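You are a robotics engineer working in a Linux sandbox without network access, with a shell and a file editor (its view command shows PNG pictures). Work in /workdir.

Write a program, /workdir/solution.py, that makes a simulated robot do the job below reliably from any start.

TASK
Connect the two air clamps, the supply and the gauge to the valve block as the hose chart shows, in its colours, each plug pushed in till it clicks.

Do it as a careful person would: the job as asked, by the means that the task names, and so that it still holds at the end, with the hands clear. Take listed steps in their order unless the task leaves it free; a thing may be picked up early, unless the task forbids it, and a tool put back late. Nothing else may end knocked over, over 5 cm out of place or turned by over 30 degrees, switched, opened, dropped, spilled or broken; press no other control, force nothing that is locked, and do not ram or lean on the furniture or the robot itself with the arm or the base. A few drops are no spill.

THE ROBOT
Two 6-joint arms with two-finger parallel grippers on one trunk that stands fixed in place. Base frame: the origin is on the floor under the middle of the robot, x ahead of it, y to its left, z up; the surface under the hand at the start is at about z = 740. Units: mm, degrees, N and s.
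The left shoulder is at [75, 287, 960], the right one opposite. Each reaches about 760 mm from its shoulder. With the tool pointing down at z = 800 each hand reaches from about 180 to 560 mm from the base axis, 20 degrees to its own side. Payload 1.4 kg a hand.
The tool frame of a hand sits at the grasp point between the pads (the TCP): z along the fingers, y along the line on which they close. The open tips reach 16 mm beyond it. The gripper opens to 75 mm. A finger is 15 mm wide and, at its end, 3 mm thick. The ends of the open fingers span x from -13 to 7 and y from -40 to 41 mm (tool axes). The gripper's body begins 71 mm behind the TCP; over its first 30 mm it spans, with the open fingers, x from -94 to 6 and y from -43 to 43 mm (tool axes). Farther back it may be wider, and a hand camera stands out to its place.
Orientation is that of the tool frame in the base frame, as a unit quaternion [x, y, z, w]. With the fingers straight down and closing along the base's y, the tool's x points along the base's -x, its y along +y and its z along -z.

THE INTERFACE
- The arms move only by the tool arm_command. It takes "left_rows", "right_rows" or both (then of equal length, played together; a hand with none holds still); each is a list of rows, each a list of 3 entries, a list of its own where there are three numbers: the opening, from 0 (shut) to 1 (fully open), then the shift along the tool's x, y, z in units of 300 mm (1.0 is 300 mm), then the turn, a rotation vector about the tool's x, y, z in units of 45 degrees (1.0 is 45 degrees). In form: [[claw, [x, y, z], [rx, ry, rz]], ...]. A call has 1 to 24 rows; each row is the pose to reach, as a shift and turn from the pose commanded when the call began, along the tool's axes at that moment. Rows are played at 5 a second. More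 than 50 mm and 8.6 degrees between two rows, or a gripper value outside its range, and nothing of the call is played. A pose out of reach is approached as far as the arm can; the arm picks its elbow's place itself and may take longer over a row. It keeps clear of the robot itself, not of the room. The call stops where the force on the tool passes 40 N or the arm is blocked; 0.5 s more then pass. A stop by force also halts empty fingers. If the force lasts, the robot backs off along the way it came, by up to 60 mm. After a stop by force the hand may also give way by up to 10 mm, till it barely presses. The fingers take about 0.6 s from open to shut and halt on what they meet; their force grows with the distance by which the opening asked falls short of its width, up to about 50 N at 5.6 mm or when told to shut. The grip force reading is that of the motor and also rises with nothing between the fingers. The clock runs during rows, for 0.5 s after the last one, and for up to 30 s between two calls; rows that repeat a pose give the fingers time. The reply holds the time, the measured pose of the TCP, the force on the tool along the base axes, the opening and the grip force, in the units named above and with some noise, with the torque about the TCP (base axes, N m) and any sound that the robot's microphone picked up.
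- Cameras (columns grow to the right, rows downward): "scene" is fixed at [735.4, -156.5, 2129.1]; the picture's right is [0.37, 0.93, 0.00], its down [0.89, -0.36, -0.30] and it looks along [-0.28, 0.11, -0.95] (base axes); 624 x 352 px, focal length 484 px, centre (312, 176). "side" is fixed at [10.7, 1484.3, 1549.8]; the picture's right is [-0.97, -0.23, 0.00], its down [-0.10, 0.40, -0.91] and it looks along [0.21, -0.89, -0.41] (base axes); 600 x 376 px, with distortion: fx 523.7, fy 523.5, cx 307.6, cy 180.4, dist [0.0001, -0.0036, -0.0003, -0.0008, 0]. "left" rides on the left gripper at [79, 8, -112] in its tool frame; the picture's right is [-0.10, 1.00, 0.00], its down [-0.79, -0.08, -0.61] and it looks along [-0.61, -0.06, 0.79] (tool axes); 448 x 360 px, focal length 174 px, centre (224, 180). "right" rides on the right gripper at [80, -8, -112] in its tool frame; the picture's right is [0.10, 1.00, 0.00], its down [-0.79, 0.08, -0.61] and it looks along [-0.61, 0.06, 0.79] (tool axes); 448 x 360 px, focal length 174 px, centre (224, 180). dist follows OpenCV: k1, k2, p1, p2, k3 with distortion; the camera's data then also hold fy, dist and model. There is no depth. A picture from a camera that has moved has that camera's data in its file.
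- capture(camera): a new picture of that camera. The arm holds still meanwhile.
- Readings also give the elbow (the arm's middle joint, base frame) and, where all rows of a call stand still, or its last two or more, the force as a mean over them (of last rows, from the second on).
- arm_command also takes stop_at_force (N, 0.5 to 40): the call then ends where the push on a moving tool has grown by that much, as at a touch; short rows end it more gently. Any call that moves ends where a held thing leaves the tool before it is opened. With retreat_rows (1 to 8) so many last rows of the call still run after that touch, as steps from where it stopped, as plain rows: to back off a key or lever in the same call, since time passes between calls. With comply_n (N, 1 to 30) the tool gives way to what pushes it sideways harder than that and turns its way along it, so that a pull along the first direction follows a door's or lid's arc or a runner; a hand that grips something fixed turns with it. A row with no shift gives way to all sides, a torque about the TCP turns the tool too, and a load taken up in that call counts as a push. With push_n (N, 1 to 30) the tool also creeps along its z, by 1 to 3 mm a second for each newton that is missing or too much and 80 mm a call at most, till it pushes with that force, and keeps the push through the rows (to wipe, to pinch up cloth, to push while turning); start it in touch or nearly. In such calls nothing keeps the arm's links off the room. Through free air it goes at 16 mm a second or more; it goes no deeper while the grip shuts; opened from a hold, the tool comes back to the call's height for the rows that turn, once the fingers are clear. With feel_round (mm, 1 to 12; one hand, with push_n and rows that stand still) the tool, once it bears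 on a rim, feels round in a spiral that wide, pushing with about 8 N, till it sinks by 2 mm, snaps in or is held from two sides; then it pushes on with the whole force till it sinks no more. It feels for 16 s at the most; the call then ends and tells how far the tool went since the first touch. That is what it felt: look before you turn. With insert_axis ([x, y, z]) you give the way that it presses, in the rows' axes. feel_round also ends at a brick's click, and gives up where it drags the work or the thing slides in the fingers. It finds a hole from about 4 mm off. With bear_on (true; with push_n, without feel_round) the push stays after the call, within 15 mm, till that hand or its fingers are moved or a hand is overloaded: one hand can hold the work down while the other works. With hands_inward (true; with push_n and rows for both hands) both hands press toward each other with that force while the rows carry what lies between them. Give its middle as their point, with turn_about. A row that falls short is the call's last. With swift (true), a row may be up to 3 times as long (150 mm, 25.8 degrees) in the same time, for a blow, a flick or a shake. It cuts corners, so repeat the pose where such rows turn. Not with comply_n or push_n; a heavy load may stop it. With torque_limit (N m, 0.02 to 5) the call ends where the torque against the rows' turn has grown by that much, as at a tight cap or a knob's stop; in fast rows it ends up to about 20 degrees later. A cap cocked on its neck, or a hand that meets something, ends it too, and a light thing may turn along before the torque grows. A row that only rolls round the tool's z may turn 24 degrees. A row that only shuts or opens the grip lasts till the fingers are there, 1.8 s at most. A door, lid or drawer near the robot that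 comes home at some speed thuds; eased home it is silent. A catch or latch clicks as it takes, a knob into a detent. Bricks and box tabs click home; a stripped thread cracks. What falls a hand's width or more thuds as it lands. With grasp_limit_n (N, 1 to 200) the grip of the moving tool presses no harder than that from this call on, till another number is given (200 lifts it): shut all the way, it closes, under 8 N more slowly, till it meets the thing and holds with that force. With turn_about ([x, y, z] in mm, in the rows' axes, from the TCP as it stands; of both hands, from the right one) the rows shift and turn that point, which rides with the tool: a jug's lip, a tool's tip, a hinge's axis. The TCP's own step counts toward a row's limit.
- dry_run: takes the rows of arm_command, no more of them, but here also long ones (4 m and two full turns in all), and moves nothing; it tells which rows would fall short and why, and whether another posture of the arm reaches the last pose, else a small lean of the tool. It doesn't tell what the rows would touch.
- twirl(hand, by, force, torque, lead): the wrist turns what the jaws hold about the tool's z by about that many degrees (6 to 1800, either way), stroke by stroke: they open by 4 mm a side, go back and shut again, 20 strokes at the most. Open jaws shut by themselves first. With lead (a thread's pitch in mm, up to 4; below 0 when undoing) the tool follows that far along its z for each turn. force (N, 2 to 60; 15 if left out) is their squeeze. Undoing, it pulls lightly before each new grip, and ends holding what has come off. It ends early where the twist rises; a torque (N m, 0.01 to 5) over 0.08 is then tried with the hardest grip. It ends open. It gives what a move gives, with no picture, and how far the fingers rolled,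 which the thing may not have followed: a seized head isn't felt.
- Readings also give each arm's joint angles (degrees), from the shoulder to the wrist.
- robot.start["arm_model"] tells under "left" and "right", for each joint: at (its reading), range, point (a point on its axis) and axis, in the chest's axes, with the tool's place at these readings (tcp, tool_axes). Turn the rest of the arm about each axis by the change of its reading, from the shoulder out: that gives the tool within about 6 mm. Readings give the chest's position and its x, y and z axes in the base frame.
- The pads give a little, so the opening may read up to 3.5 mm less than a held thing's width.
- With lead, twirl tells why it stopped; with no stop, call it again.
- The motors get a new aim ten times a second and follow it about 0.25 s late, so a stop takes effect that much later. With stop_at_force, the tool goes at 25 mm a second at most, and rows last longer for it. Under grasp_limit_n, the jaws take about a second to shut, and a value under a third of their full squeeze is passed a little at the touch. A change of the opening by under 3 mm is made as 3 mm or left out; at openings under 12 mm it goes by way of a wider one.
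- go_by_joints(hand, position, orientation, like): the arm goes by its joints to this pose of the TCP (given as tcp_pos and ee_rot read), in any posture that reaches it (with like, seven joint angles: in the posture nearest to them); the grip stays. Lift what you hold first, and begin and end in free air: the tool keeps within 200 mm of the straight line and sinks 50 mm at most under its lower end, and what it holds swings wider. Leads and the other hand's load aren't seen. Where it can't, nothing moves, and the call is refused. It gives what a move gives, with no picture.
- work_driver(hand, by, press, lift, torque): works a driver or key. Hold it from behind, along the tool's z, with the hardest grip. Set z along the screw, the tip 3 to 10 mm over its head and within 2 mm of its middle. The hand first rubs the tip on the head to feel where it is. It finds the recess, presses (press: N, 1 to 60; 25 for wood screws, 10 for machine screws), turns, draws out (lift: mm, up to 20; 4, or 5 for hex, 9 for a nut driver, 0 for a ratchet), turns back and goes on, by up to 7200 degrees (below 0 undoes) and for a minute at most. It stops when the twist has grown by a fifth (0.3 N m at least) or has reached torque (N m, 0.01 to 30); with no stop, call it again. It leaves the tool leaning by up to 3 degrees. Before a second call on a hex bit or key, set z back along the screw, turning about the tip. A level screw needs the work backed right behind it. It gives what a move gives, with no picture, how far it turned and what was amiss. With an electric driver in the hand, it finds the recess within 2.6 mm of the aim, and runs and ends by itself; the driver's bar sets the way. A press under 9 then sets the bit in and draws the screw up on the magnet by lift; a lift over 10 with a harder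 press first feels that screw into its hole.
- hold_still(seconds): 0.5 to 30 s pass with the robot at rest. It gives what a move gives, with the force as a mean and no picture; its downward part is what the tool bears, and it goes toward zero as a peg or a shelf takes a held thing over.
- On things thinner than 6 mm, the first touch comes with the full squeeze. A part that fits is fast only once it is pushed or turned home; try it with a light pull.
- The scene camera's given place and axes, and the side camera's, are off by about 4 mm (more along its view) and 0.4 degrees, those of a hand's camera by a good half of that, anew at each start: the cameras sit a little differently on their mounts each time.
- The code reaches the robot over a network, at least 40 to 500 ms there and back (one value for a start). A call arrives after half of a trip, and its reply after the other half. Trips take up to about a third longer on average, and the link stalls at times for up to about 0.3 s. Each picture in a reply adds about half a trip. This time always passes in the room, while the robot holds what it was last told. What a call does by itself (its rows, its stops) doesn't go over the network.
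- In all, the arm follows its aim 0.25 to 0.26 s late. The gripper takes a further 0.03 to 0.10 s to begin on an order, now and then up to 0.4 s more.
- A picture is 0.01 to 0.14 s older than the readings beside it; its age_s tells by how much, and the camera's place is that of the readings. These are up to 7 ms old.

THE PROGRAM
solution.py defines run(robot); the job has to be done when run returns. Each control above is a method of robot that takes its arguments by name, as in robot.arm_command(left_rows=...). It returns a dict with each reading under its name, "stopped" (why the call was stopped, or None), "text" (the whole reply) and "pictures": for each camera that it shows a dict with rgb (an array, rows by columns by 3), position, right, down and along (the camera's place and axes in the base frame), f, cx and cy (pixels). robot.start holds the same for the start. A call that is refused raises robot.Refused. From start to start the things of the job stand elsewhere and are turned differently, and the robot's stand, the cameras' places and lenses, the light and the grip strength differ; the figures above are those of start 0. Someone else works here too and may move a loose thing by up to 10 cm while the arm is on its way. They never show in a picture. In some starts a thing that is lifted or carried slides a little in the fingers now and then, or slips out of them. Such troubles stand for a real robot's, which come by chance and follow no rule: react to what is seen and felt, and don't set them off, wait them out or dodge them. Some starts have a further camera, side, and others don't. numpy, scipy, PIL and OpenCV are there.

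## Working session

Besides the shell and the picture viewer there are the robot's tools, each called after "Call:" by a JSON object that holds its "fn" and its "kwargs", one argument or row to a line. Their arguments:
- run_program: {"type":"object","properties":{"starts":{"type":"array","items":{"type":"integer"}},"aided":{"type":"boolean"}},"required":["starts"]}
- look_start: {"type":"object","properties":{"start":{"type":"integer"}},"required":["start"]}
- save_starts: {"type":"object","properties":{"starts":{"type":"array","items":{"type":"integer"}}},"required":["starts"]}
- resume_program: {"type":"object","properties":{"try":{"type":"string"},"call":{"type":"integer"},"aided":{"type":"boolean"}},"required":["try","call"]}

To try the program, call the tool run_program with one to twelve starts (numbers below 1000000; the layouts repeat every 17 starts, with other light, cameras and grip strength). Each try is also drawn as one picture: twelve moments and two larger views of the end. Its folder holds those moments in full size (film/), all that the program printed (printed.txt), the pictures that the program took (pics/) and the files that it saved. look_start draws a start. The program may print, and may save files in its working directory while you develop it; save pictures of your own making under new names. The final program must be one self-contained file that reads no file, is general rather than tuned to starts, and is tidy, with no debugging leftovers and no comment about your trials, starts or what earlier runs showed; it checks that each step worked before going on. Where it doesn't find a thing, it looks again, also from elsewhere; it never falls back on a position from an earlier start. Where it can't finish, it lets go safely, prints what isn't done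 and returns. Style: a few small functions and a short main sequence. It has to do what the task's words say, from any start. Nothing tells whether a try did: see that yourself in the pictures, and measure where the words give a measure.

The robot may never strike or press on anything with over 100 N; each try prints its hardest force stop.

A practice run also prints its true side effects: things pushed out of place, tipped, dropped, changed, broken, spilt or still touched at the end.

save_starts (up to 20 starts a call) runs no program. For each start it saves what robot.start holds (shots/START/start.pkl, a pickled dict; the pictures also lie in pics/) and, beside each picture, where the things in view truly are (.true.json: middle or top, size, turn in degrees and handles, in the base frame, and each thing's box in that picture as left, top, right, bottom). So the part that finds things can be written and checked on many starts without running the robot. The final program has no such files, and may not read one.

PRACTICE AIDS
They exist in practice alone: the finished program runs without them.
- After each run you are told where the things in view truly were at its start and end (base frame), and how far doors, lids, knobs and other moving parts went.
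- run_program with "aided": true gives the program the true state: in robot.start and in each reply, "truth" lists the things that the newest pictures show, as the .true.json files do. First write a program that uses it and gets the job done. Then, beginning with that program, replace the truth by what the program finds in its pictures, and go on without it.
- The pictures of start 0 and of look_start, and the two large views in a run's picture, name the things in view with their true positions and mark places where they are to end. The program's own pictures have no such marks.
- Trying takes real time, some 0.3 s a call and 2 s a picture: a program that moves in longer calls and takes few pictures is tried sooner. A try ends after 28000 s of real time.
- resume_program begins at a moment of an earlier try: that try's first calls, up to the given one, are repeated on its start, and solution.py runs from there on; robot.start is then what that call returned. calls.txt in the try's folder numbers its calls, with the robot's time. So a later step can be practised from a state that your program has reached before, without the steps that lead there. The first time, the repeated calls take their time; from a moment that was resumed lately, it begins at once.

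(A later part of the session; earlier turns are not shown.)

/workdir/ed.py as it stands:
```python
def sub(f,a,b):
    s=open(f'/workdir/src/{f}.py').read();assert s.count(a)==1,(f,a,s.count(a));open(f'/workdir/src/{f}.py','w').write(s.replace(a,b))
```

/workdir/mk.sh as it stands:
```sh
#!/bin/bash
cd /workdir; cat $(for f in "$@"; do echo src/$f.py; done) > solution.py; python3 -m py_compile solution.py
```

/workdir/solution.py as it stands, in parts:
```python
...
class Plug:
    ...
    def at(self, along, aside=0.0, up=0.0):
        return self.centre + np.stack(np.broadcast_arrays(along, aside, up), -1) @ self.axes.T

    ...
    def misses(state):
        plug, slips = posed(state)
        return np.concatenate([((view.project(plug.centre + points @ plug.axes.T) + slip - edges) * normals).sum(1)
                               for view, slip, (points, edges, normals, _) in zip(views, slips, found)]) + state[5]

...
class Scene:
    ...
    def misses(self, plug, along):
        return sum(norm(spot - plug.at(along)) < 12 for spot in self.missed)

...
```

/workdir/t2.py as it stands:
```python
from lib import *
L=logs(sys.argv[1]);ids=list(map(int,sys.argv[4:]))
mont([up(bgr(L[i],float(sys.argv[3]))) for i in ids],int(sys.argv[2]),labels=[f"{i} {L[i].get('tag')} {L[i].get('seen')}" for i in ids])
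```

View /workdir/v.png

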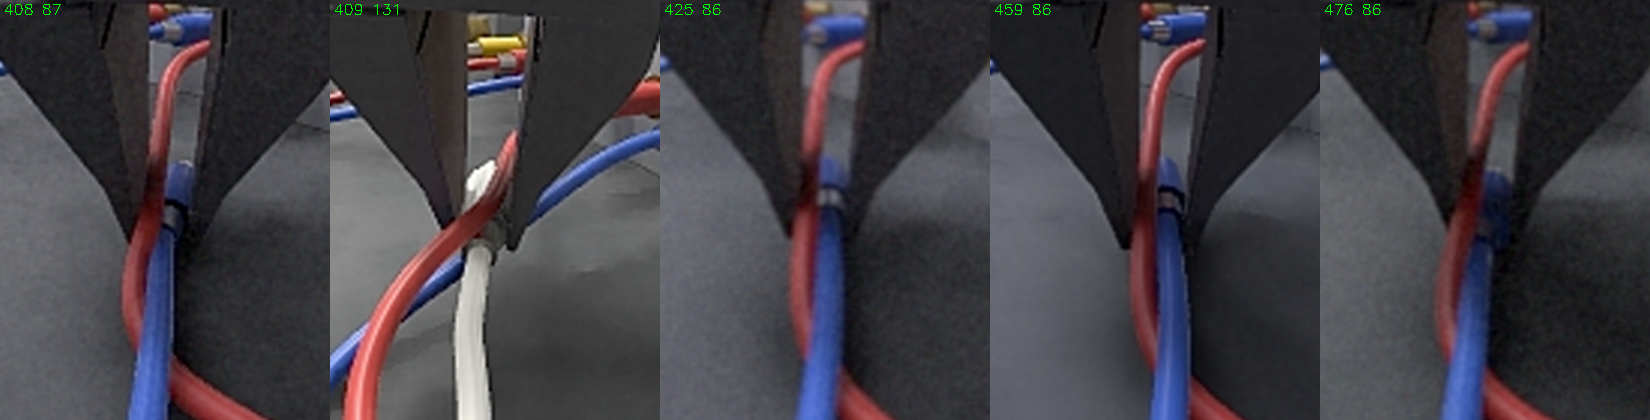

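```bash
cd /workdir && awk '/^\[(65[0-9]|6[6-9][0-9]|7[0-9][0-9]|8[0-9][0-9])\]/' runs/067_start411/dbg.txt | grep -E "CONNECT|SHIFT|again|pick|aside|insert|!" | cut -c1-140; echo; awk '/^\[(31[3-9]|3[2-9][0-9])\]/' runs/067_start412/dbg.txt | grep -E "CONNECT|SHIFT|again|pick|aside|insert|wob|!" | cut -c1-140; python3 t2.py 067_start411 4 1.05 131 132 134 137 147 152 161 171
```

```text
[664] SHIFT blue [ -85 -254] y-51 d5 s0.86 RAISED768 to blue [-110 -284] y-48 d-0 s0.86
[675]    again blue [ -85 -254] y-51 d6 s0.86 RAISED769 pic 132
[680]   pick (0, 30) False [ -93.3 -242.0  780.6] [  0.0  -0.3 -51.2] w1.8 t1020
[695] CONNECT blue [ -84 -250] y-50 d3 s0.94 RAISED770 -> 9 tilt 30
[698]    again blue [ -84 -251] y-50 d5 s0.94 RAISED770 pic 137
[702]    aside [ 0.0  0.0  0.0] lean [ 0.8 -0.2 -3.3]
[704]   pick (0, 30.0) False [ -86.3 -237.7  775.6] [  0.9  -1.4 -49.9] w1.4 t1054
[719] SHIFT white [ -72 -166] y7 d1 s0.86 to white [ -80 -136] y47 d-0 s0.86
[730]    again white [ -72 -165] y7 d2 s0.86 pic 142
[736]   pick (0, 30) True [ -88.5 -166.5  759.1] [-0.2  0.8  7.6] w13.3 t1088
[750] CONNECT blue [ -81 -250] y-48 d-0 s0.91 RAISED771 -> 9 tilt 30
[753]    again blue [ -81 -249] y-48 d2 s0.91 RAISED773 pic 147
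[757]    aside [ 0.0  0.0  0.0] lean [-0.6 -0.8 -3.9]
[759]   pick (0, 30.0) False [ -84.7 -236.2  775.0] [  1.1  -1.2 -47.8] w1.8 t1122
[772] CONNECT blue [ -81 -250] y-47 d-1 s0.92 RAISED770 -> 9 tilt 30
[775]    again blue [ -81 -249] y-47 d2 s0.92 RAISED773 pic 152
[780]    aside [ 0.0  0.0  0.0] lean [-5.2 -1.9 -5.2]
[781]    ! ['row 2 (right hand): the held thing left the tool']
[782]   pick (0, 30.0) False [ -86.0 -236.6  775.1] [  1.6  -1.9 -47.2] w2.1 t1159
[795] CONNECT blue [ -9 -80] y-13 d-4 s0.82 -> 7 tilt 30
[798]    again blue [-10 -81] y-9 d1 s0.82 pic 157
[803]    aside [ 0  0  0] lean [ -1.9  -2.4 -10.9]
[803]   pick (0, 30.0) False [-22.1 -77.9 764.6] [ 0.4 -1.0 -9.4] w25.5 t1192
[816] CONNECT blue [ -82 -249] y-48 d0 s0.87 RAISED771 -> 9 tilt 30
[819]    again blue [ -83 -248] y-48 d3 s0.87 RAISED773 pic 161
[823]    aside [ 0.0  0.0  0.0] lean [-0.4 -0.7 -3.1]
[825]   pick (0, 30.0) False [ -89.6 -236.0  774.6] [  0.3  -0.6 -47.7] w8.0 t1224
[837] SHIFT blue [-10 -80] y-8 d1 s0.80 to blue [ -80 -104] y17 d-0 s0.80
[848]    again blue [-10 -81] y-9 d2 s0.80 pic 166
[852]    aside [ 0  0  0] lean [ 1.0 -0.3 -3.0]
[854]   pick (-20, 30) True [-93.1 -83.7 758.1] [-0.9  0.8 -8.7] w8.8 t1260
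[868] CONNECT blue [-47 -93] y-8 d-0 s0.89 -> 7 tilt 30
[871]    again blue [-47 -93] y-8 d2 s0.89 pic 170
[875]    aside [ 0  0  0] lean [ 0.4 -0.9 -3.3]
[878]   pick (0, 30.0) True [-64.5 -85.3 759.3] [ 0.5 -0.1 -7.3] w13.3 t1296
[888]    ! ['heard: snap', 'row 14 (right hand): the arm was blocked']
[888]  insert 7 True
[899] CONNECT blue [ -82 -247] y-47 d-7 s0.95 RAISED778 -> 9 tilt 30

[316] CONNECT red [-128  -89] y-72 d0 s0.65 -> 4 tilt 30
[318]    wob 19 [ -5.7   3.2 -15.3] F [-0.8  2.2  0.0]
[319]    again red [-128  -90] y-73 d1 s0.65 pic 60
[320]    wob 4 [ 0.1  1.3  9.7] F [-3.5  6.0 -0.3]
[321]    wob 9 [ 1.8 -1.8  4.8] F [-4.4  5.2  0.6]
[322]    wob 9 [-0.4  1.1 -2.4] F [ 4.8 -4.8  0.1]
[323]    wob 11 [ 2.5 -1.3 12.9] F [-0.6  0.4  1.5]
[324]    wob 9 [ 6.9 -6.6 20.8] F [-1.3  3.3  2.9]
[324]    aside [ 0  0  0] lean [ -2.3   1.5 -12.9]
[324]   pick (0, 30.0) False [-127.5  -82.1  765.4] [ -0.8  -2.4 -72.5] w25.9 t568
[331]    ! ['left hand out of reach, approached as far as the arm can: row 5 (row 5: joint 4 at its end (1 is at the shoulder); short by 11.
[336] CONNECT red [-115  -87] y-71 d0 s0.63 -> 4 tilt 30
[338]    wob 19 [-14.8   9.9 -14.9] F [-1.2  1.0  0.1]
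[339]    again red [-115  -88] y-71 d0 s0.63 pic 64
[340]    wob 4 [-16.7  13.8  -9.5] F [-1.2  2.9  0.1]
[341]    wob 9 [-13.9  10.7  -9.8] F [-3.9  4.1  0.6]
[342]    wob 9 [-13.7   6.6 -10.6] F [-5.3  7.2 -0.2]
[343]    wob 9 [-15.3   6.7 -16.0] F [ 1.9 -2.6  0.4]
[344]    wob 11 [-15.7   4.1  -0.3] F [-0.6  0.6  2.5]
[345]    wob 9 [-14.9   2.6   6.3] F [ 2.4 -2.4  5.7]
[345]    aside [ 0  0  0] lean [15.1 -5.1  0.3]
[347]   pick (0, 30.0) False [-121.9  -81.0  764.7] [ -2.2   2.2 -71.2] w1.2 t612
[358] CONNECT red [-109  -63] y-64 d-0 s0.63 -> 4 tilt 30
[360]    wob 19 [-13.4   8.6 -15.8] F [-1.3  1.1 -0.5]
[361]    again red [-108  -62] y-64 d0 s0.63 pic 69
[362]    wob 4 [-18.8  13.2  -8.6] F [-2.3  4.4  0.7]
[363]    wob 9 [-15.5   9.3  -9.3] F [-2.0  2.6  0.1]
[364]    wob 9 [-12.3   4.0 -10.5] F [ 1.0 -2.7 -0.6]
[365]    wob 9 [-14.7   7.3 -15.9] F [ 3.2 -4.9  0.4]
[366]    wob 9 [-14.9   9.4  -9.7] F [-3.5  3.2  0.9]
[367]    wob 11 [-15.4  10.6   2.8] F [-2.9  4.8  4.5]
[368]    wob 9 [-9.2  6.0 15.8] F [ 0.2  1.0  6.1]
[368]    aside [ 0  0  0] lean [15.2 -9.3 -2.8]
[368]   pick (0, 30.0) False [-107.6  -53.3  770.5] [ -0.4   1.8 -62.3] w26.4 t658
[376]    ! ['left hand out of reach, approached as far as the arm can: row 6 (row 6: joint 4 at its end (1 is at the shoulder); short by 6.0
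[381] CONNECT red [-95 -49] y-56 d1 s0.68 -> 4 tilt 30
[383]    wob 19 [ -9.9   4.5 -12.9] F [ 1.5 -2.7  0.0]
[384]    again red [-95 -49] y-57 d1 s0.68 pic 73
[385]    wob 4 [-2.5  2.1  6.0] F [-4.7  6.1  0.2]
[386]    wob 9 [ 2.8 -3.1  7.9] F [-1.2  1.0  0.6]
[387]    wob 9 [-0.4 -0.3 -0.8] F [-0.4  0.2 -0.2]
[388]    wob 9 [ 2.8 -3.4  7.7] F [-3.6  3.5  0.7]
[389]    wob 11 [ 0.6 -0.8  4.9] F [-3.2  4.5  0.6]
[390]    wob 9 [ 1.9 -1.8  6.6] F [-2.0  2.2  0.6]
[390]    aside [ 0  0  0] lean [-0.3  0.6 -4.9]
[393]   pick (0, 30.0) True [-100.8  -38.3  759.5] [ -0.0  -0.2 -56.8] w13.4 t706
[395]    wob 19 [ 1.1 -3.3 -1.2] F [ 1.4 -1.3 -1.9]
```

View /workdir/v.png

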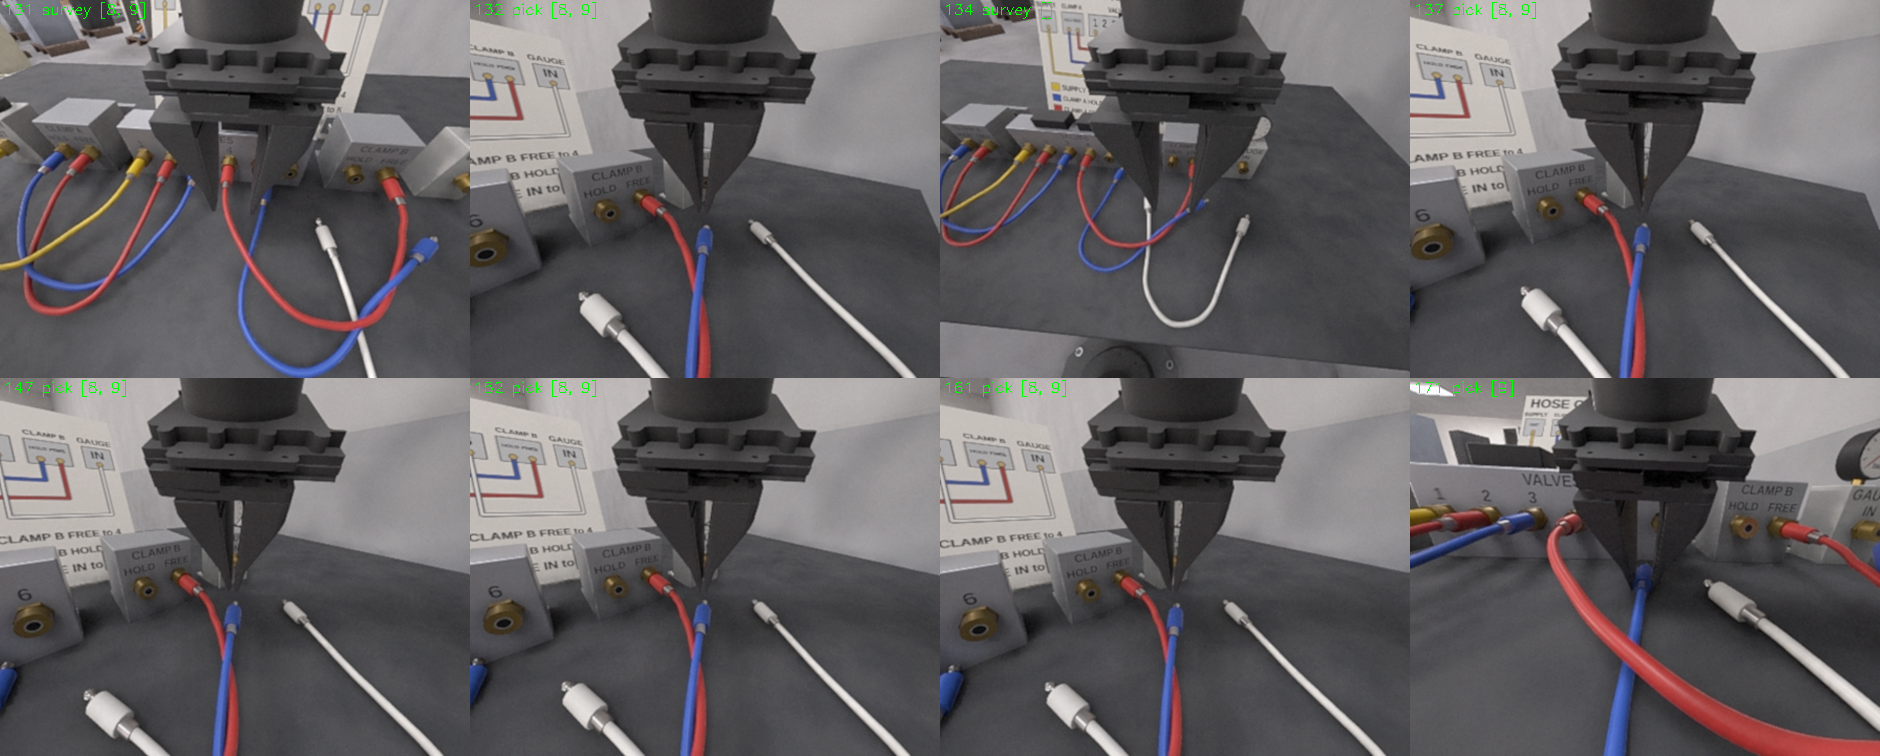

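```bash
cd /workdir && python3 - <<'E'
from ed import sub
sub('job','4 * min(scene.misses(plug, along), 2)','4 * min(scene.misses(plug, along), 3)')
sub('job','''        scene.missed.extend([plug.at(0)] * 3)
''','''        scene.missed.extend([plug.at(0)] * 3)  # Counts as several misses, so that the hose is taken instead.
''')
E
cp -r src src_v15 && ./mk.sh core plug plan job && cp solution.py final_v3.py && awk 'length>120' solution.py; python3 -m pyflakes solution.py 2>&1 | head; grep -nE "open\(|pickle|truth|dbg|import " solution.py; grep -n "#" solution.py; sed -n '/^def in_fingers/,/^def carry/p;/^def shift/,/^def fetch/p;/^def step/,$p' solution.py
```

```text
python3.13: No module named pyflakes
7:import functools
8:import itertools
9:import re
10:from dataclasses import dataclass, replace
12:import cv2
13:import numpy as np
14:from scipy import ndimage as ndi
15:from scipy.optimize import least_squares
16:from scipy.spatial.transform import Rotation as Rot
18:# The ports from left to right, and the hose chart: a colour and two ports for each hose.
28:# The order of the ports. One red end goes first, which parts the red hoses; a wide loop goes before the one within it.
33:# A plug's lengths from the middle of its sleeve, its radii, and the hose.
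39:# The hand: its forward leans, the wrist's limit, the fingers' gaps, and the way from a held sleeve to the TCP.
65:# Seeing the ports and moving the arms
341:# Seeing the plugs and the hoses
586:# Choosing what to do next
823:# Doing the job
960:        scene.missed.extend([plug.at(0)] * 3)  # Counts as several misses, so that the hose is taken instead.
def in_fingers(view, colour, tilt):
    """Where a plug should be that was taken at this tilt."""
    p, R = view.tool
    axes = R @ tool_axes(0, tilt).T
    return Plug(colour, p + 11.5 * R[:, 2] + 8 * axes[:, 0], axes)


def snagged(view, colour, tilt):
    """Whether another hose is caught between the fingers, on top of the held plug."""
    gap = view.project(in_fingers(view, colour, tilt).at(np.arange(-15, 11, 5), np.arange(-6, 7, 2)[:, None], 6))
    others = set(COLOUR.values()) - {colour, "white"}
    return any(sample(cover(view, other), gap).max(0).mean() > 0.55 for other in others)


def pick(arm, scene, plug, along, tilt):
    """Takes a plug, presses it flat on the table if its hose props it up, and draws it out from under what is above.

    A thin hose is taken with the fingertips right down on the table. Tells whether it holds that and nothing else.
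    """
    p, R = grasp_pose(plug, along, tilt)
    above, arm.gap = turn(plug.yaw * UP) @ [-13, 0, 54], SHUT_GAP
    arm.move((np.r_[(p + above)[:2], 860], R), (p + above + 8 * UP, R))
    arm.wobble(p + above, R)
    deeper = 4 * min(scene.misses(plug, along), 3) if plug.raised and plug not in scene.lodged else 0
    plug = find_hose([arm.look()], plug, along, 8) if along < -FERRULE else find_again(arm.look(), plug)
    if plug is None:
        return False
    (p, R), out = grasp_pose(plug, along, tilt), 0 * UP if plug.raised else scene.way_out(plug, along)
    p = p - deeper * UP
    lean = straddle(arm, p, R, above, out * (cramp(plug, scene.hoses, 25, along * plug.axes[:, 0]) > 0.1))
    if any(abs((arm.pose()[0] - p) @ turn(plug.yaw * UP)) > [8, 12, 7]):
        return False
    flat = np.r_[p[:2], REST_Z - 11.5 * R[2, 2]]
    if along == 0 and p[2] > flat[2] + 1.5 and not plug.raised:
        arm.grip(LIGHT_GAP)
        arm.glide([p + lean, flat + lean, flat + lean], (8, 3), R)
        steer(arm, flat, R, lean, [0, 0, 1])
        p = flat
    elif along < -FERRULE:
        arm.glide([p + lean, p + lean - 6 * UP, p + lean - 6 * UP], (4, 3), R, (0.6, 0.3))
    arm.grip(SHUT_GAP)
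    if along == 0 and snagged(arm.look(), plug.colour, tilt):
        scene.missed.extend([plug.at(0)] * 3)  # Counts as several misses, so that the hose is taken instead.
        return False
    thinnest = 11.5 if along == 0 else 3.2
    return thinnest < arm.width < 15.5 and arm.move((p + out + 6 * UP, R), stride=12) and arm.width > thinnest


def carry(arm, goal, height, axes):
def shift(arm, scene, plug, spots, swing=False):
    """Lays a plug elsewhere, taken wherever that is easiest. To swing it round, it is rather taken by its hose."""
    handles = [(find_hose(scene.views, plug, along, -along // 5), along) for along in (-42, -64, -86, -108)]
    handles = [(plug, 0), (plug, -20)] + [handle for handle in handles if handle[0]]
    rate = 1 / 120 if swing or abs(plug.yaw) > CROSSWISE else -1 / 120
    return drag(arm, scene, sorted(handles, key=lambda handle: scene.effort(*handle) + rate * handle[1]), spots)


def straighten(arm, scene, shifts):
    """Swings a hose that lies crosswise round and outwards, lest it throw one end astray. Tells whether it tried."""
    for rear in (plug for plug in scene.plugs if plug.port is not None and plug.centre[0] < plug.mate.centre[0]):
        y, side = rear.mate.centre[1], np.sign(rear.yaw)
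        spots = [laid(rear, -90, y + side * apart, y) for apart in (135, 105, 75, 45, 15)]
        crosswise = abs(rear.yaw + rear.mate.yaw) > 2 * CROSSWISE
        if crosswise and shifts[rear.port] < 4 and shift(arm, scene, rear, spots, swing=True):
            shifts[rear.port] += 1
            return True
    return False


def fetch(arm, scene, port):
def step(arm, scene, ports, shifts):
    """Fits a plug to one of these ports, or first moves what would make trouble. Tells whether it found work."""
    plugs = sorted((plug for plug in scene.plugs if plug.port in ports), key=scene.cost)
    plug = next((plug for plug in plugs if within_reach(arm, plug)), None)
    if plug is None:
        return False
    tilt, ends = lean_for(arm, plug, tilts=port_tilts(arm, plug.port)), (plug, plug.mate)
    coming = ports & {plug.port, plug.mate.port}
    stuck = tilt is None or scene.effort(plug) > 2.3 + 0.7 * shifts[plug.port]
    movers = [plug] if stuck else [other for other in scene.plugs if (
        plug.mate.port not in scene.filled if other in ends else scene.harm(other, coming) > 0.4)]
    moves = {other: scene.moves(other, coming) for other in movers if within_reach(arm, other)}
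    gains = {other: moves[other][0][0] - scene.effort(other) for other in moves}
    mover = max(gains, key=gains.get, default=None)
    if stuck or mover and gains[mover] > 0.35 + 0.1 * shifts[plug.port] ** 2:
        shift(arm, scene, mover, [spot for _, spot in moves[mover]])
        shifts[plug.port] += 1
    else:
        connect(arm, scene, plug, tilt)
    return True


def untangle(arm, scene, ports):
    """Draws the outermost plug whose hose could not be followed farther out. Tells whether there is one."""
    strays = [plug for plug in scene.plugs if plug.port is None and plug.colour in map(COLOUR.get, ports)]
    for plug in sorted(strays, key=lambda plug: scene.effort(plug) - arm.sign * plug.centre[1] / 50):
        if within_reach(arm, plug):
            spots = [spot for _, spot in scene.moves(plug, set()) if arm.sign * (spot.centre - plug.centre)[1] > 50]
            return shift(arm, scene, plug, spots)
    return False


def serve(arm, ports, missed, shifts):
    """Fills these ports stage by stage as far as this arm can. Tells whether any was empty."""
    again, idle = 0, 0
    for count in range(STEPS):
        scene = survey(arm, again, missed)
        empty = ports - arm.row.filled
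        if not empty or idle > 3:
            return count > 0
        due = empty if idle > 2 else empty & STAGES[min(map(STAGE.get, empty))]
        busy = (reseat(arm, scene, empty) or straighten(arm, scene, shifts) or step(arm, scene, due, shifts)
                or idle == 2 and (untangle(arm, scene, due) or any(fetch(arm, scene, port) for port in due)))
        idle = 0 if busy else idle + 1
        again = again + 1 if empty.isdisjoint(arm.row.filled) else 0
    return True


def work(left, right):
    """Each arm fills its half of the row, then both help where they reach, till a last look finds all ports filled."""
    row, missed, shifts = left.row, [], np.zeros(len(PORTS))
    serve(right, STAGES[0], missed, shifts)
    park(right)
    for k, arm in enumerate([left, right] * ROUNDS):
        mine = (arm.sign * PORT_Y > 0) | (k > 1) & (arm.sign * (PORT_Y + row.state[1]) > -80)
        busy = serve(arm, set(np.nonzero(mine)[0].tolist()), missed, shifts)
        park(arm)
        if not busy and len(row.filled) == len(PORTS):
            return


def run(robot):
    row = Row()
    arms = [Arm(robot, side, row) for side in ("left", "right")]
    try:
        park(arms[1])
        if all([find_row(arm) for arm in arms]):
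            work(*arms)
    except (robot.Refused, ValueError) as trouble:
        print("Stopped:", trouble)
        for arm in arms:
            let_go(arm)
    for port in sorted(set(range(len(PORTS))) - row.filled):
        print(f"Not done: no {COLOUR[port]} plug has clicked into {PORT_NAMES[port]}.")
```

Call:
{"fn": "run_program", "kwargs": {
  "starts": [415,416,417,418,419,420,421,422,423,424,426,428]
}}

```text
start 415: the program ran to its end; ended at 898 s after 546 calls; force stops 0; side effects: none; picture: runs/068_start415/film.png
truly, at the start (base frame, mm): yellow clamp hose middle [384.0, 438.0, 744.0]; yellow hose plug middle [459.0, 535.0, 747.0], turned -61.0 degrees; yellow hose plug middle [506.0, 452.0, 747.0], turned -61.0 degrees; blue clamp hose middle [320.0, 217.0, 744.0]; blue hose plug middle [428.0, 275.0, 747.0], turned -85.0 degrees; blue hose plug middle [436.0, 179.0, 747.0], turned -85.0 degrees; red clamp hose middle [363.0, 161.0, 746.0]; red hose plug middle [464.0, 231.0, 747.0], turned -77.0 degrees; red hose plug middle [483.0, 139.0, 747.0], turned -78.0 degrees; red clamp hose middle [350.0, 7.0, 744.0]; red hose plug middle [453.0, 75.0, 747.0], turned -80.0 degrees; red hose plug middle [470.0, -20.0, 747.0], turned -80.0 degrees; blue clamp hose middle [326.0, -154.0, 744.0]; blue hose plug middle [397.0, -54.0, 747.0], turned -58.0 degrees; blue hose plug middle [447.0, -135.0, 747.0], turned -58.0 degrees; white clamp hose middle [380.0, -290.0, 744.0]
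truly, at the end (base frame, mm): yellow clamp hose middle [425.0, 327.0, 774.0]; yellow hose plug middle [524.0, 444.0, 785.0], turned -89.0 degrees; yellow hose plug middle [524.0, 210.0, 785.0], turned -91.0 degrees; blue clamp hose middle [424.0, 232.0, 767.0]; blue hose plug middle [524.0, 342.0, 785.0], turned -89.0 degrees; blue hose plug middle [524.0, 122.0, 785.0], turned -91.0 degrees; red clamp hose middle [414.0, 233.0, 768.0]; red hose plug middle [524.0, 298.0, 785.0], turned -90.0 degrees; red hose plug middle [524.0, 166.0, 785.0], turned -90.0 degrees; red clamp hose middle [423.0, -33.0, 768.0]; red hose plug middle [524.0, 77.0, 785.0], turned -88.0 degrees; red hose plug middle [524.0, -142.0, 785.0], turned -91.0 degrees; blue clamp hose middle [415.0, -30.0, 765.0]; blue hose plug middle [524.0, 34.0, 785.0], turned -90.0 degrees; blue hose plug middle [524.0, -98.0, 785.0], turned -90.0 degrees; white clamp hose middle [425.0, -128.0, 773.0]

start 416: the program ran to its end; ended at 1073 s after 527 calls; force stops 0; side effects: none; picture: runs/068_start416/film.png
truly, at the start (base frame, mm): yellow clamp hose middle [334.0, 288.0, 744.0]; yellow hose plug middle [456.0, 303.0, 747.0], turned -106.0 degrees; yellow hose plug middle [429.0, 210.0, 747.0], turned -106.0 degrees; blue clamp hose middle [342.0, 31.0, 744.0]; blue hose plug middle [460.0, 65.0, 747.0], turned -97.0 degrees; blue hose plug middle [448.0, -31.0, 747.0], turned -97.0 degrees; red clamp hose middle [320.0, -6.0, 746.0]; red hose plug middle [441.0, 18.0, 747.0], turned -101.0 degrees; red hose plug middle [421.0, -75.0, 747.0], turned -102.0 degrees; red clamp hose middle [287.0, -203.0, 744.0]; red hose plug middle [382.0, -125.0, 747.0], turned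 -74.0 degrees; red hose plug middle [409.0, -217.0, 747.0], turned -73.0 degrees; blue clamp hose middle [284.0, -320.0, 744.0]; blue hose plug middle [397.0, -271.0, 747.0], turned -89.0 degrees; blue hose plug middle [398.0, -367.0, 747.0], turned -89.0 degrees; white clamp hose middle [236.0, -456.0, 744.0]
truly, at the end (base frame, mm): yellow clamp hose middle [375.0, 128.0, 774.0]; yellow hose plug middle [474.0, 245.0, 785.0], turned -90.0 degrees; yellow hose plug middle [474.0, 10.0, 785.0], turned -91.0 degrees; blue clamp hose middle [373.0, 32.0, 766.0]; blue hose plug middle [474.0, 141.0, 785.0], turned -88.0 degrees; blue hose plug middle [474.0, -78.0, 784.0], turned -91.0 degrees; red clamp hose middle [364.0, 34.0, 767.0]; red hose plug middle [474.0, 98.0, 785.0], turned -90.0 degrees; red hose plug middle [474.0, -34.0, 785.0], turned -91.0 degrees; red clamp hose middle [373.0, -233.0, 769.0]; red hose plug middle [474.0, -123.0, 785.0], turned -88.0 degrees; red hose plug middle [474.0, -342.0, 785.0], turned -92.0 degrees; blue clamp hose middle [364.0, -231.0, 766.0]; blue hose plug middle [474.0, -166.0, 785.0], turned -90.0 degrees; blue hose plug middle [474.0, -298.0, 785.0], turned -90.0 degrees; white clamp hose middle [374.0, -327.0, 774.0]

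start 417: the program ran to its end; ended at 911 s after 512 calls; force stops 0; side effects: none; picture: runs/068_start417/film.png
truly, at the start (base frame, mm): yellow clamp hose middle [299.0, 291.0, 744.0]; yellow hose plug middle [422.0, 286.0, 747.0], turned -115.0 degrees; yellow hose plug middle [381.0, 199.0, 747.0], turned -115.0 degrees; blue clamp hose middle [281.0, 53.0, 744.0]; blue hose plug middle [367.0, 141.0, 747.0], turned -67.0 degrees; blue hose plug middle [404.0, 53.0, 747.0], turned -67.0 degrees; red clamp hose middle [361.0, -59.0, 744.0]; red hose plug middle [465.0, 7.0, 747.0], turned -81.0 degrees; red hose plug middle [481.0, -88.0, 747.0], turned -81.0 degrees; red clamp hose middle [327.0, -114.0, 749.0]; red hose plug middle [437.0, -53.0, 747.0], turned -82.0 degrees; red hose plug middle [442.0, -150.0, 749.0], turned -83.0 degrees; blue clamp hose middle [363.0, -179.0, 744.0]; blue hose plug middle [485.0, -197.0, 747.0], turned -122.0 degrees; blue hose plug middle [434.0, -279.0, 747.0], turned -122.0 degrees; white clamp hose middle [389.0, -453.0, 744.0]
truly, at the end (base frame, mm): yellow clamp hose middle [425.0, 127.0, 771.0]; yellow hose plug middle [524.0, 244.0, 784.0], turned -89.0 degrees; yellow hose plug middle [524.0, 10.0, 785.0], turned -91.0 degrees; blue clamp hose middle [423.0, 30.0, 767.0]; blue hose plug middle [524.0, 141.0, 785.0], turned -89.0 degrees; blue hose plug middle [524.0, -78.0, 784.0], turned -91.0 degrees; red clamp hose middle [414.0, 33.0, 765.0]; red hose plug middle [524.0, 98.0, 785.0], turned -89.0 degrees; red hose plug middle [524.0, -34.0, 785.0], turned -90.0 degrees; red clamp hose middle [422.0, -232.0, 770.0]; red hose plug middle [524.0, -123.0, 785.0], turned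 -89.0 degrees; red hose plug middle [524.0, -341.0, 785.0], turned -92.0 degrees; blue clamp hose middle [415.0, -233.0, 764.0]; blue hose plug middle [524.0, -166.0, 785.0], turned -90.0 degrees; blue hose plug middle [524.0, -298.0, 785.0], turned -90.0 degrees; white clamp hose middle [424.0, -327.0, 774.0]

start 418: the program ran to its end; ended at 1024 s after 592 calls; force stops 2, the hardest at 40 N; side effects: none; picture: runs/068_start418/film.png
truly, at the start (base frame, mm): yellow clamp hose middle [264.0, 327.0, 746.0]; yellow hose plug middle [375.0, 291.0, 748.0], turned -131.0 degrees; yellow hose plug middle [340.0, 236.0, 747.0], turned -118.0 degrees; blue clamp hose middle [327.0, 309.0, 744.0]; blue hose plug middle [446.0, 309.0, 747.0], turned -116.0 degrees; blue hose plug middle [410.0, 209.0, 747.0], turned -121.0 degrees; red clamp hose middle [336.0, -37.0, 746.0]; red hose plug middle [449.0, 12.0, 747.0], turned -89.0 degrees; red hose plug middle [449.0, -84.0, 747.0], turned -90.0 degrees; red clamp hose middle [328.0, -72.0, 744.0]; red hose plug middle [439.0, -22.0, 747.0], turned -88.0 degrees; red hose plug middle [443.0, -117.0, 747.0], turned -89.0 degrees; blue clamp hose middle [325.0, -223.0, 744.0]; blue hose plug middle [430.0, -159.0, 747.0], turned -82.0 degrees; blue hose plug middle [444.0, -254.0, 747.0], turned -82.0 degrees; white clamp hose middle [250.0, -330.0, 744.0]
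truly, at the end (base frame, mm): yellow clamp hose middle [376.0, 228.0, 768.0]; yellow hose plug middle [474.0, 345.0, 785.0], turned -89.0 degrees; yellow hose plug middle [474.0, 110.0, 785.0], turned -91.0 degrees; blue clamp hose middle [372.0, 132.0, 769.0]; blue hose plug middle [474.0, 241.0, 785.0], turned -88.0 degrees; blue hose plug middle [474.0, 22.0, 785.0], turned -92.0 degrees; red clamp hose middle [363.0, 134.0, 771.0]; red hose plug middle [474.0, 198.0, 785.0], turned -90.0 degrees; red hose plug middle [474.0, 67.0, 785.0], turned -92.0 degrees; red clamp hose middle [373.0, -133.0, 768.0]; red hose plug middle [474.0, -22.0, 785.0], turned -89.0 degrees; red hose plug middle [474.0, -242.0, 785.0], turned -91.0 degrees; blue clamp hose middle [365.0, -131.0, 765.0]; blue hose plug middle [474.0, -66.0, 785.0], turned -90.0 degrees; blue hose plug middle [474.0, -198.0, 785.0], turned -90.0 degrees; white clamp hose middle [374.0, -227.0, 773.0]

start 419: the program ran to its end; ended at 962 s after 541 calls; force stops 0; side effects: none; picture: runs/068_start419/film.png
truly, at the start (base frame, mm): yellow clamp hose middle [398.0, 509.0, 744.0]; yellow hose plug middle [521.0, 513.0, 747.0], turned -111.0 degrees; yellow hose plug middle [487.0, 423.0, 747.0], turned -111.0 degrees; blue clamp hose middle [258.0, 247.0, 743.0]; blue hose plug middle [380.0, 256.0, 747.0], turned -109.0 degrees; blue hose plug middle [349.0, 165.0, 747.0], turned -109.0 degrees; red clamp hose middle [371.0, 77.0, 746.0]; red hose plug middle [496.0, 122.0, 747.0], turned -93.0 degrees; red hose plug middle [460.0, -24.0, 747.0], turned -117.0 degrees; red clamp hose middle [358.0, 90.0, 744.0]; red hose plug middle [448.0, 170.0, 747.0],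 turned -74.0 degrees; red hose plug middle [482.0, 83.0, 747.0], turned -70.0 degrees; blue clamp hose middle [309.0, -109.0, 744.0]; blue hose plug middle [422.0, -62.0, 747.0], turned -90.0 degrees; blue hose plug middle [422.0, -158.0, 747.0], turned -90.0 degrees; white clamp hose middle [364.0, -348.0, 744.0]
truly, at the end (base frame, mm): yellow clamp hose middle [425.0, 327.0, 772.0]; yellow hose plug middle [524.0, 445.0, 785.0], turned -89.0 degrees; yellow hose plug middle [524.0, 210.0, 785.0], turned -91.0 degrees; blue clamp hose middle [423.0, 231.0, 768.0]; blue hose plug middle [524.0, 341.0, 785.0], turned -89.0 degrees; blue hose plug middle [524.0, 122.0, 785.0], turned -91.0 degrees; red clamp hose middle [423.0, -32.0, 768.0]; red hose plug middle [524.0, 77.0, 785.0], turned -89.0 degrees; red hose plug middle [524.0, -142.0, 785.0], turned -92.0 degrees; red clamp hose middle [415.0, 233.0, 765.0]; red hose plug middle [524.0, 298.0, 785.0], turned -90.0 degrees; red hose plug middle [524.0, 166.0, 785.0], turned -90.0 degrees; blue clamp hose middle [415.0, -31.0, 766.0]; blue hose plug middle [524.0, 34.0, 785.0], turned -90.0 degrees; blue hose plug middle [524.0, -98.0, 785.0], turned -91.0 degrees; white clamp hose middle [424.0, -127.0, 774.0]

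start 420: the program ran to its end; ended at 984 s after 547 calls; force stops 1, the hardest at 40 N; side effects: none; picture: runs/068_start420/film.png
truly, at the start (base frame, mm): yellow clamp hose middle [261.0, 276.0, 744.0]; yellow hose plug middle [351.0, 360.0, 747.0], turned -70.0 degrees; yellow hose plug middle [384.0, 269.0, 747.0], turned -70.0 degrees; blue clamp hose middle [282.0, 43.0, 744.0]; blue hose plug middle [390.0, 102.0, 747.0], turned -84.0 degrees; blue hose plug middle [399.0, 7.0, 747.0], turned -84.0 degrees; red clamp hose middle [325.0, 6.0, 746.0]; red hose plug middle [435.0, 60.0, 747.0], turned -87.0 degrees; red hose plug middle [440.0, -36.0, 747.0], turned -87.0 degrees; red clamp hose middle [281.0, -116.0, 744.0]; red hose plug middle [385.0, -81.0, 747.0], turned -93.0 degrees; red hose plug middle [394.0, -103.0, 747.0], turned -64.0 degrees; blue clamp hose middle [243.0, -264.0, 744.0]; blue hose plug middle [357.0, -227.0, 747.0], turned -96.0 degrees; blue hose plug middle [353.0, -316.0, 747.0], turned -93.0 degrees; white clamp hose middle [313.0, -429.0, 744.0]
truly, at the end (base frame, mm): yellow clamp hose middle [374.0, 177.0, 774.0]; yellow hose plug middle [474.0, 294.0, 785.0], turned -88.0 degrees; yellow hose plug middle [474.0, 60.0, 785.0], turned -91.0 degrees; blue clamp hose middle [373.0, 82.0, 768.0]; blue hose plug middle [474.0, 191.0, 785.0], turned -89.0 degrees; blue hose plug middle [473.0, -28.0, 784.0], turned -91.0 degrees; red clamp hose middle [364.0, 83.0, 766.0]; red hose plug middle [474.0, 148.0, 785.0], turned -90.0 degrees; red hose plug middle [474.0, 16.0, 784.0], turned -90.0 degrees; red clamp hose middle [373.0, -182.0, 768.0]; red hose plug middle [474.0, -73.0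, 785.0], turned -89.0 degrees; red hose plug middle [474.0, -292.0, 785.0], turned -91.0 degrees; blue clamp hose middle [365.0, -181.0, 765.0]; blue hose plug middle [474.0, -116.0, 785.0], turned -90.0 degrees; blue hose plug middle [474.0, -248.0, 785.0], turned -90.0 degrees; white clamp hose middle [375.0, -278.0, 773.0]

start 421: the program ran to its end; ended at 1095 s after 648 calls; force stops 0; side effects: none; picture: runs/068_start421/film.png
truly, at the start (base frame, mm): yellow clamp hose middle [255.0, 171.0, 743.0]; yellow hose plug middle [357.0, 236.0, 748.0], turned -81.0 degrees; yellow hose plug middle [376.0, 144.0, 747.0], turned -80.0 degrees; blue clamp hose middle [371.0, 228.0, 744.0]; blue hose plug middle [490.0, 261.0, 747.0], turned -98.0 degrees; blue hose plug middle [477.0, 166.0, 747.0], turned -98.0 degrees; red clamp hose middle [321.0, 11.0, 744.0]; red hose plug middle [419.0, 85.0, 747.0], turned -76.0 degrees; red hose plug middle [442.0, -8.0, 747.0], turned -76.0 degrees; red clamp hose middle [349.0, -36.0, 749.0]; red hose plug middle [453.0, -42.0, 749.0], turned 103.0 degrees; red hose plug middle [446.0, -83.0, 748.0], turned 49.0 degrees; blue clamp hose middle [391.0, -226.0, 744.0]; blue hose plug middle [511.0, -222.0, 747.0], turned -111.0 degrees; blue hose plug middle [488.0, -293.0, 747.0], turned -101.0 degrees; white clamp hose middle [347.0, -401.0, 744.0]
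truly, at the end (base frame, mm): yellow clamp hose middle [425.0, 177.0, 773.0]; yellow hose plug middle [524.0, 295.0, 785.0], turned -89.0 degrees; yellow hose plug middle [524.0, 60.0, 785.0], turned -90.0 degrees; blue clamp hose middle [423.0, 82.0, 768.0]; blue hose plug middle [524.0, 191.0, 785.0], turned -88.0 degrees; blue hose plug middle [524.0, -28.0, 785.0], turned -91.0 degrees; red clamp hose middle [414.0, 81.0, 766.0]; red hose plug middle [524.0, 148.0, 784.0], turned -90.0 degrees; red hose plug middle [524.0, 16.0, 785.0], turned -90.0 degrees; red clamp hose middle [427.0, -174.0, 770.0]; red hose plug middle [524.0, -73.0, 785.0], turned -90.0 degrees; red hose plug middle [524.0, -292.0, 784.0], turned 89.0 degrees; blue clamp hose middle [415.0, -186.0, 766.0]; blue hose plug middle [524.0, -116.0, 785.0], turned -90.0 degrees; blue hose plug middle [524.0, -248.0, 785.0], turned -89.0 degrees; white clamp hose middle [424.0, -277.0, 782.0]

start 422: the program ran to its end; ended at 1078 s after 611 calls; force stops 0; side effects: none; picture: runs/068_start422/film.png
truly, at the start (base frame, mm): yellow clamp hose middle [249.0, 417.0, 744.0]; yellow hose plug middle [372.0, 415.0, 747.0], turned -114.0 degrees; yellow hose plug middle [333.0, 327.0, 747.0], turned -114.0 degrees; blue clamp hose middle [267.0, 204.0, 744.0]; blue hose plug middle [380.0, 253.0, 747.0], turned -90.0 degrees; blue hose plug middle [380.0, 157.0, 747.0], turned -90.0 degrees; red clamp hose middle [320.0, 53.0, 744.0]; red hose plug middle [423.0, 117.0, 747.0], turned -84.0 degrees; red hose plug middle [440.0, 19.0, 747.0], turned -83.0 degrees; red clamp hose middle [296.0, 27.0, 746.0]; red hose plug middle [417.0, 37.0, 747.0], turned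 -107.0 degrees; red hose plug middle [395.0, -32.0, 747.0], turned -97.0 degrees; blue clamp hose middle [329.0, -193.0, 744.0]; blue hose plug middle [441.0, -142.0, 747.0], turned -88.0 degrees; blue hose plug middle [444.0, -238.0, 747.0], turned -88.0 degrees; white clamp hose middle [340.0, -342.0, 744.0]
truly, at the end (base frame, mm): yellow clamp hose middle [375.0, 228.0, 773.0]; yellow hose plug middle [474.0, 345.0, 785.0], turned -89.0 degrees; yellow hose plug middle [474.0, 110.0, 785.0], turned -91.0 degrees; blue clamp hose middle [373.0, 130.0, 768.0]; blue hose plug middle [474.0, 241.0, 785.0], turned -88.0 degrees; blue hose plug middle [474.0, 22.0, 785.0], turned -91.0 degrees; red clamp hose middle [365.0, 133.0, 766.0]; red hose plug middle [474.0, 198.0, 785.0], turned -90.0 degrees; red hose plug middle [474.0, 66.0, 785.0], turned -90.0 degrees; red clamp hose middle [373.0, -133.0, 769.0]; red hose plug middle [474.0, -23.0, 785.0], turned -89.0 degrees; red hose plug middle [474.0, -242.0, 785.0], turned -91.0 degrees; blue clamp hose middle [364.0, -131.0, 766.0]; blue hose plug middle [474.0, -66.0, 785.0], turned -90.0 degrees; blue hose plug middle [474.0, -198.0, 785.0], turned -90.0 degrees; white clamp hose middle [375.0, -227.0, 774.0]

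start 423: the program ran to its end; ended at 904 s after 549 calls; force stops 1, the hardest at 40 N; side effects: none; picture: runs/068_start423/film.png
truly, at the start (base frame, mm): yellow clamp hose middle [285.0, 492.0, 744.0]; yellow hose plug middle [404.0, 523.0, 747.0], turned -98.0 degrees; yellow hose plug middle [390.0, 428.0, 747.0], turned -98.0 degrees; blue clamp hose middle [256.0, 377.0, 744.0]; blue hose plug middle [374.0, 345.0, 747.0], turned -128.0 degrees; blue hose plug middle [314.0, 270.0, 747.0], turned -128.0 degrees; red clamp hose middle [347.0, 164.0, 744.0]; red hose plug middle [458.0, 216.0, 747.0], turned -88.0 degrees; red hose plug middle [461.0, 120.0, 747.0], turned -88.0 degrees; red clamp hose middle [261.0, 87.0, 746.0]; red hose plug middle [362.0, 157.0, 748.0], turned -78.0 degrees; red hose plug middle [381.0, 58.0, 747.0], turned -81.0 degrees; blue clamp hose middle [302.0, -166.0, 744.0]; blue hose plug middle [366.0, -62.0, 747.0], turned -54.0 degrees; blue hose plug middle [422.0, -140.0, 747.0], turned -54.0 degrees; white clamp hose middle [257.0, -316.0, 744.0]
truly, at the end (base frame, mm): yellow clamp hose middle [375.0, 328.0, 773.0]; yellow hose plug middle [474.0, 445.0, 785.0], turned -90.0 degrees; yellow hose plug middle [474.0, 210.0, 785.0], turned -91.0 degrees; blue clamp hose middle [373.0, 234.0, 769.0]; blue hose plug middle [474.0, 342.0, 785.0], turned -89.0 degrees; blue hose plug middle [474.0, 123.0, 785.0], turned -92.0 degrees; red clamp hose middle [365.0, 228.0, 766.0]; red hose plug middle [474.0, 298.0, 785.0], turned -89.0 degrees; red hose plug middle [474.0, 165.0, 785.0], turned -89.0 degrees; red clamp hose middle [373.0, -33.0, 768.0]; red hose plug middle [474.0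, 77.0, 785.0], turned -88.0 degrees; red hose plug middle [474.0, -141.0, 784.0], turned -91.0 degrees; blue clamp hose middle [364.0, -31.0, 766.0]; blue hose plug middle [474.0, 34.0, 785.0], turned -89.0 degrees; blue hose plug middle [474.0, -98.0, 785.0], turned -90.0 degrees; white clamp hose middle [375.0, -127.0, 773.0]

start 424: the program ran to its end; ended at 1009 s after 589 calls; force stops 0; side effects: none; picture: runs/068_start424/film.png
truly, at the start (base frame, mm): yellow clamp hose middle [381.0, 295.0, 744.0]; yellow hose plug middle [489.0, 354.0, 747.0], turned -84.0 degrees; yellow hose plug middle [498.0, 258.0, 747.0], turned -84.0 degrees; blue clamp hose middle [280.0, 58.0, 744.0]; blue hose plug middle [394.0, 117.0, 747.0], turned -84.0 degrees; blue hose plug middle [393.0, 9.0, 748.0], turned -90.0 degrees; red clamp hose middle [390.0, 47.0, 744.0]; red hose plug middle [497.0, 108.0, 747.0], turned -82.0 degrees; red hose plug middle [508.0, 13.0, 747.0], turned -83.0 degrees; red clamp hose middle [322.0, -73.0, 746.0]; red hose plug middle [446.0, -70.0, 747.0], turned -110.0 degrees; red hose plug middle [410.0, -157.0, 748.0], turned -111.0 degrees; blue clamp hose middle [324.0, -172.0, 744.0]; blue hose plug middle [430.0, -115.0, 747.0], turned -87.0 degrees; blue hose plug middle [444.0, -216.0, 747.0], turned -88.0 degrees; white clamp hose middle [265.0, -316.0, 743.0]
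truly, at the end (base frame, mm): yellow clamp hose middle [424.0, 177.0, 774.0]; yellow hose plug middle [524.0, 294.0, 785.0], turned -89.0 degrees; yellow hose plug middle [524.0, 60.0, 785.0], turned -91.0 degrees; blue clamp hose middle [422.0, 83.0, 771.0]; blue hose plug middle [524.0, 192.0, 785.0], turned -89.0 degrees; blue hose plug middle [524.0, -27.0, 785.0], turned -92.0 degrees; red clamp hose middle [415.0, 82.0, 765.0]; red hose plug middle [524.0, 148.0, 785.0], turned -90.0 degrees; red hose plug middle [524.0, 16.0, 785.0], turned -90.0 degrees; red clamp hose middle [422.0, -183.0, 770.0]; red hose plug middle [524.0, -73.0, 785.0], turned -89.0 degrees; red hose plug middle [524.0, -292.0, 785.0], turned -91.0 degrees; blue clamp hose middle [415.0, -183.0, 764.0]; blue hose plug middle [524.0, -116.0, 785.0], turned -90.0 degrees; blue hose plug middle [524.0, -248.0, 785.0], turned -90.0 degrees; white clamp hose middle [424.0, -277.0, 775.0]

start 426: the program ran to its end; ended at 1152 s after 650 calls; force stops 1, the hardest at 40 N; side effects: none; picture: runs/068_start426/film.png
truly, at the start (base frame, mm): yellow clamp hose middle [247.0, 288.0, 744.0]; yellow hose plug middle [354.0, 349.0, 747.0], turned -83.0 degrees; yellow hose plug middle [365.0, 254.0, 747.0], turned -83.0 degrees; blue clamp hose middle [327.0, 181.0, 744.0]; blue hose plug middle [442.0, 223.0, 747.0], turned -93.0 degrees; blue hose plug middle [437.0, 127.0, 747.0], turned -93.0 degrees; red clamp hose middle [262.0, 101.0, 746.0]; red hose plug middle [369.0, 163.0, 748.0], turned -81.0 degrees; red hose plug middle [379.0, 66.0, 747.0], turned -84.0 degrees; red clamp hose middle [249.0, 36.0, 746.0]; red hose plug middle [352.0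, 102.0, 747.0], turned -79.0 degrees; red hose plug middle [368.0, 9.0, 747.0], turned -81.0 degrees; blue clamp hose middle [313.0, -124.0, 746.0]; blue hose plug middle [429.0, -99.0, 747.0], turned -102.0 degrees; blue hose plug middle [421.0, -179.0, 747.0], turned -95.0 degrees; white clamp hose middle [305.0, -174.0, 744.0]
truly, at the end (base frame, mm): yellow clamp hose middle [375.0, 277.0, 774.0]; yellow hose plug middle [474.0, 394.0, 785.0], turned -89.0 degrees; yellow hose plug middle [474.0, 160.0, 785.0], turned -90.0 degrees; blue clamp hose middle [373.0, 182.0, 766.0]; blue hose plug middle [474.0, 291.0, 785.0], turned -89.0 degrees; blue hose plug middle [474.0, 72.0, 785.0], turned -91.0 degrees; red clamp hose middle [364.0, 183.0, 768.0]; red hose plug middle [474.0, 248.0, 785.0], turned -90.0 degrees; red hose plug middle [474.0, 116.0, 785.0], turned -90.0 degrees; red clamp hose middle [373.0, -85.0, 769.0]; red hose plug middle [474.0, 27.0, 785.0], turned -88.0 degrees; red hose plug middle [473.0, -192.0, 785.0], turned -91.0 degrees; blue clamp hose middle [364.0, -83.0, 767.0]; blue hose plug middle [474.0, -16.0, 785.0], turned -90.0 degrees; blue hose plug middle [474.0, -148.0, 785.0], turned -90.0 degrees; white clamp hose middle [374.0, -177.0, 774.0]

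start 428: the program ran to its end; ended at 2020 s after 1043 calls; force stops 0; side effects: none; picture: runs/068_start428/film.png
truly, at the start (base frame, mm): yellow clamp hose middle [270.0, 419.0, 744.0]; yellow hose plug middle [388.0, 452.0, 747.0], turned -97.0 degrees; yellow hose plug middle [376.0, 357.0, 747.0], turned -97.0 degrees; blue clamp hose middle [324.0, 279.0, 744.0]; blue hose plug middle [445.0, 298.0, 747.0], turned -104.0 degrees; blue hose plug middle [422.0, 205.0, 747.0], turned -104.0 degrees; red clamp hose middle [293.0, 104.0, 746.0]; red hose plug middle [396.0, 152.0, 747.0], turned -89.0 degrees; red hose plug middle [412.0, 95.0, 747.0], turned -74.0 degrees; red clamp hose middle [300.0, 84.0, 744.0]; red hose plug middle [427.0, 114.0, 747.0], turned -98.0 degrees; red hose plug middle [393.0, 7.0, 747.0], turned -103.0 degrees; blue clamp hose middle [243.0, -197.0, 745.0]; blue hose plug middle [315.0, -92.0, 747.0], turned -55.0 degrees; blue hose plug middle [362.0, -183.0, 748.0], turned -60.0 degrees; white clamp hose middle [248.0, -202.0, 746.0]
truly, at the end (base frame, mm): yellow clamp hose middle [375.0, 278.0, 773.0]; yellow hose plug middle [474.0, 395.0, 785.0], turned -90.0 degrees; yellow hose plug middle [474.0, 160.0, 785.0], turned -91.0 degrees; blue clamp hose middle [373.0, 181.0, 769.0]; blue hose plug middle [474.0, 291.0, 785.0], turned -89.0 degrees; blue hose plug middle [474.0, 72.0, 785.0], turned -91.0 degrees; red clamp hose middle [364.0, 183.0, 766.0]; red hose plug middle [474.0, 248.0, 785.0], turned -90.0 degrees; red hose plug middle [474.0, 116.0, 785.0], turned -91.0 degrees; red clamp hose middle [372.0, -82.0, 771.0]; red hose plug middle [474.0, 27.0, 785.0], turned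 -88.0 degrees; red hose plug middle [474.0, -192.0, 785.0], turned -92.0 degrees; blue clamp hose middle [363.0, -82.0, 769.0]; blue hose plug middle [474.0, -16.0, 785.0], turned -89.0 degrees; blue hose plug middle [474.0, -148.0, 784.0], turned -90.0 degrees; white clamp hose middle [376.0, -177.0, 767.0]
```

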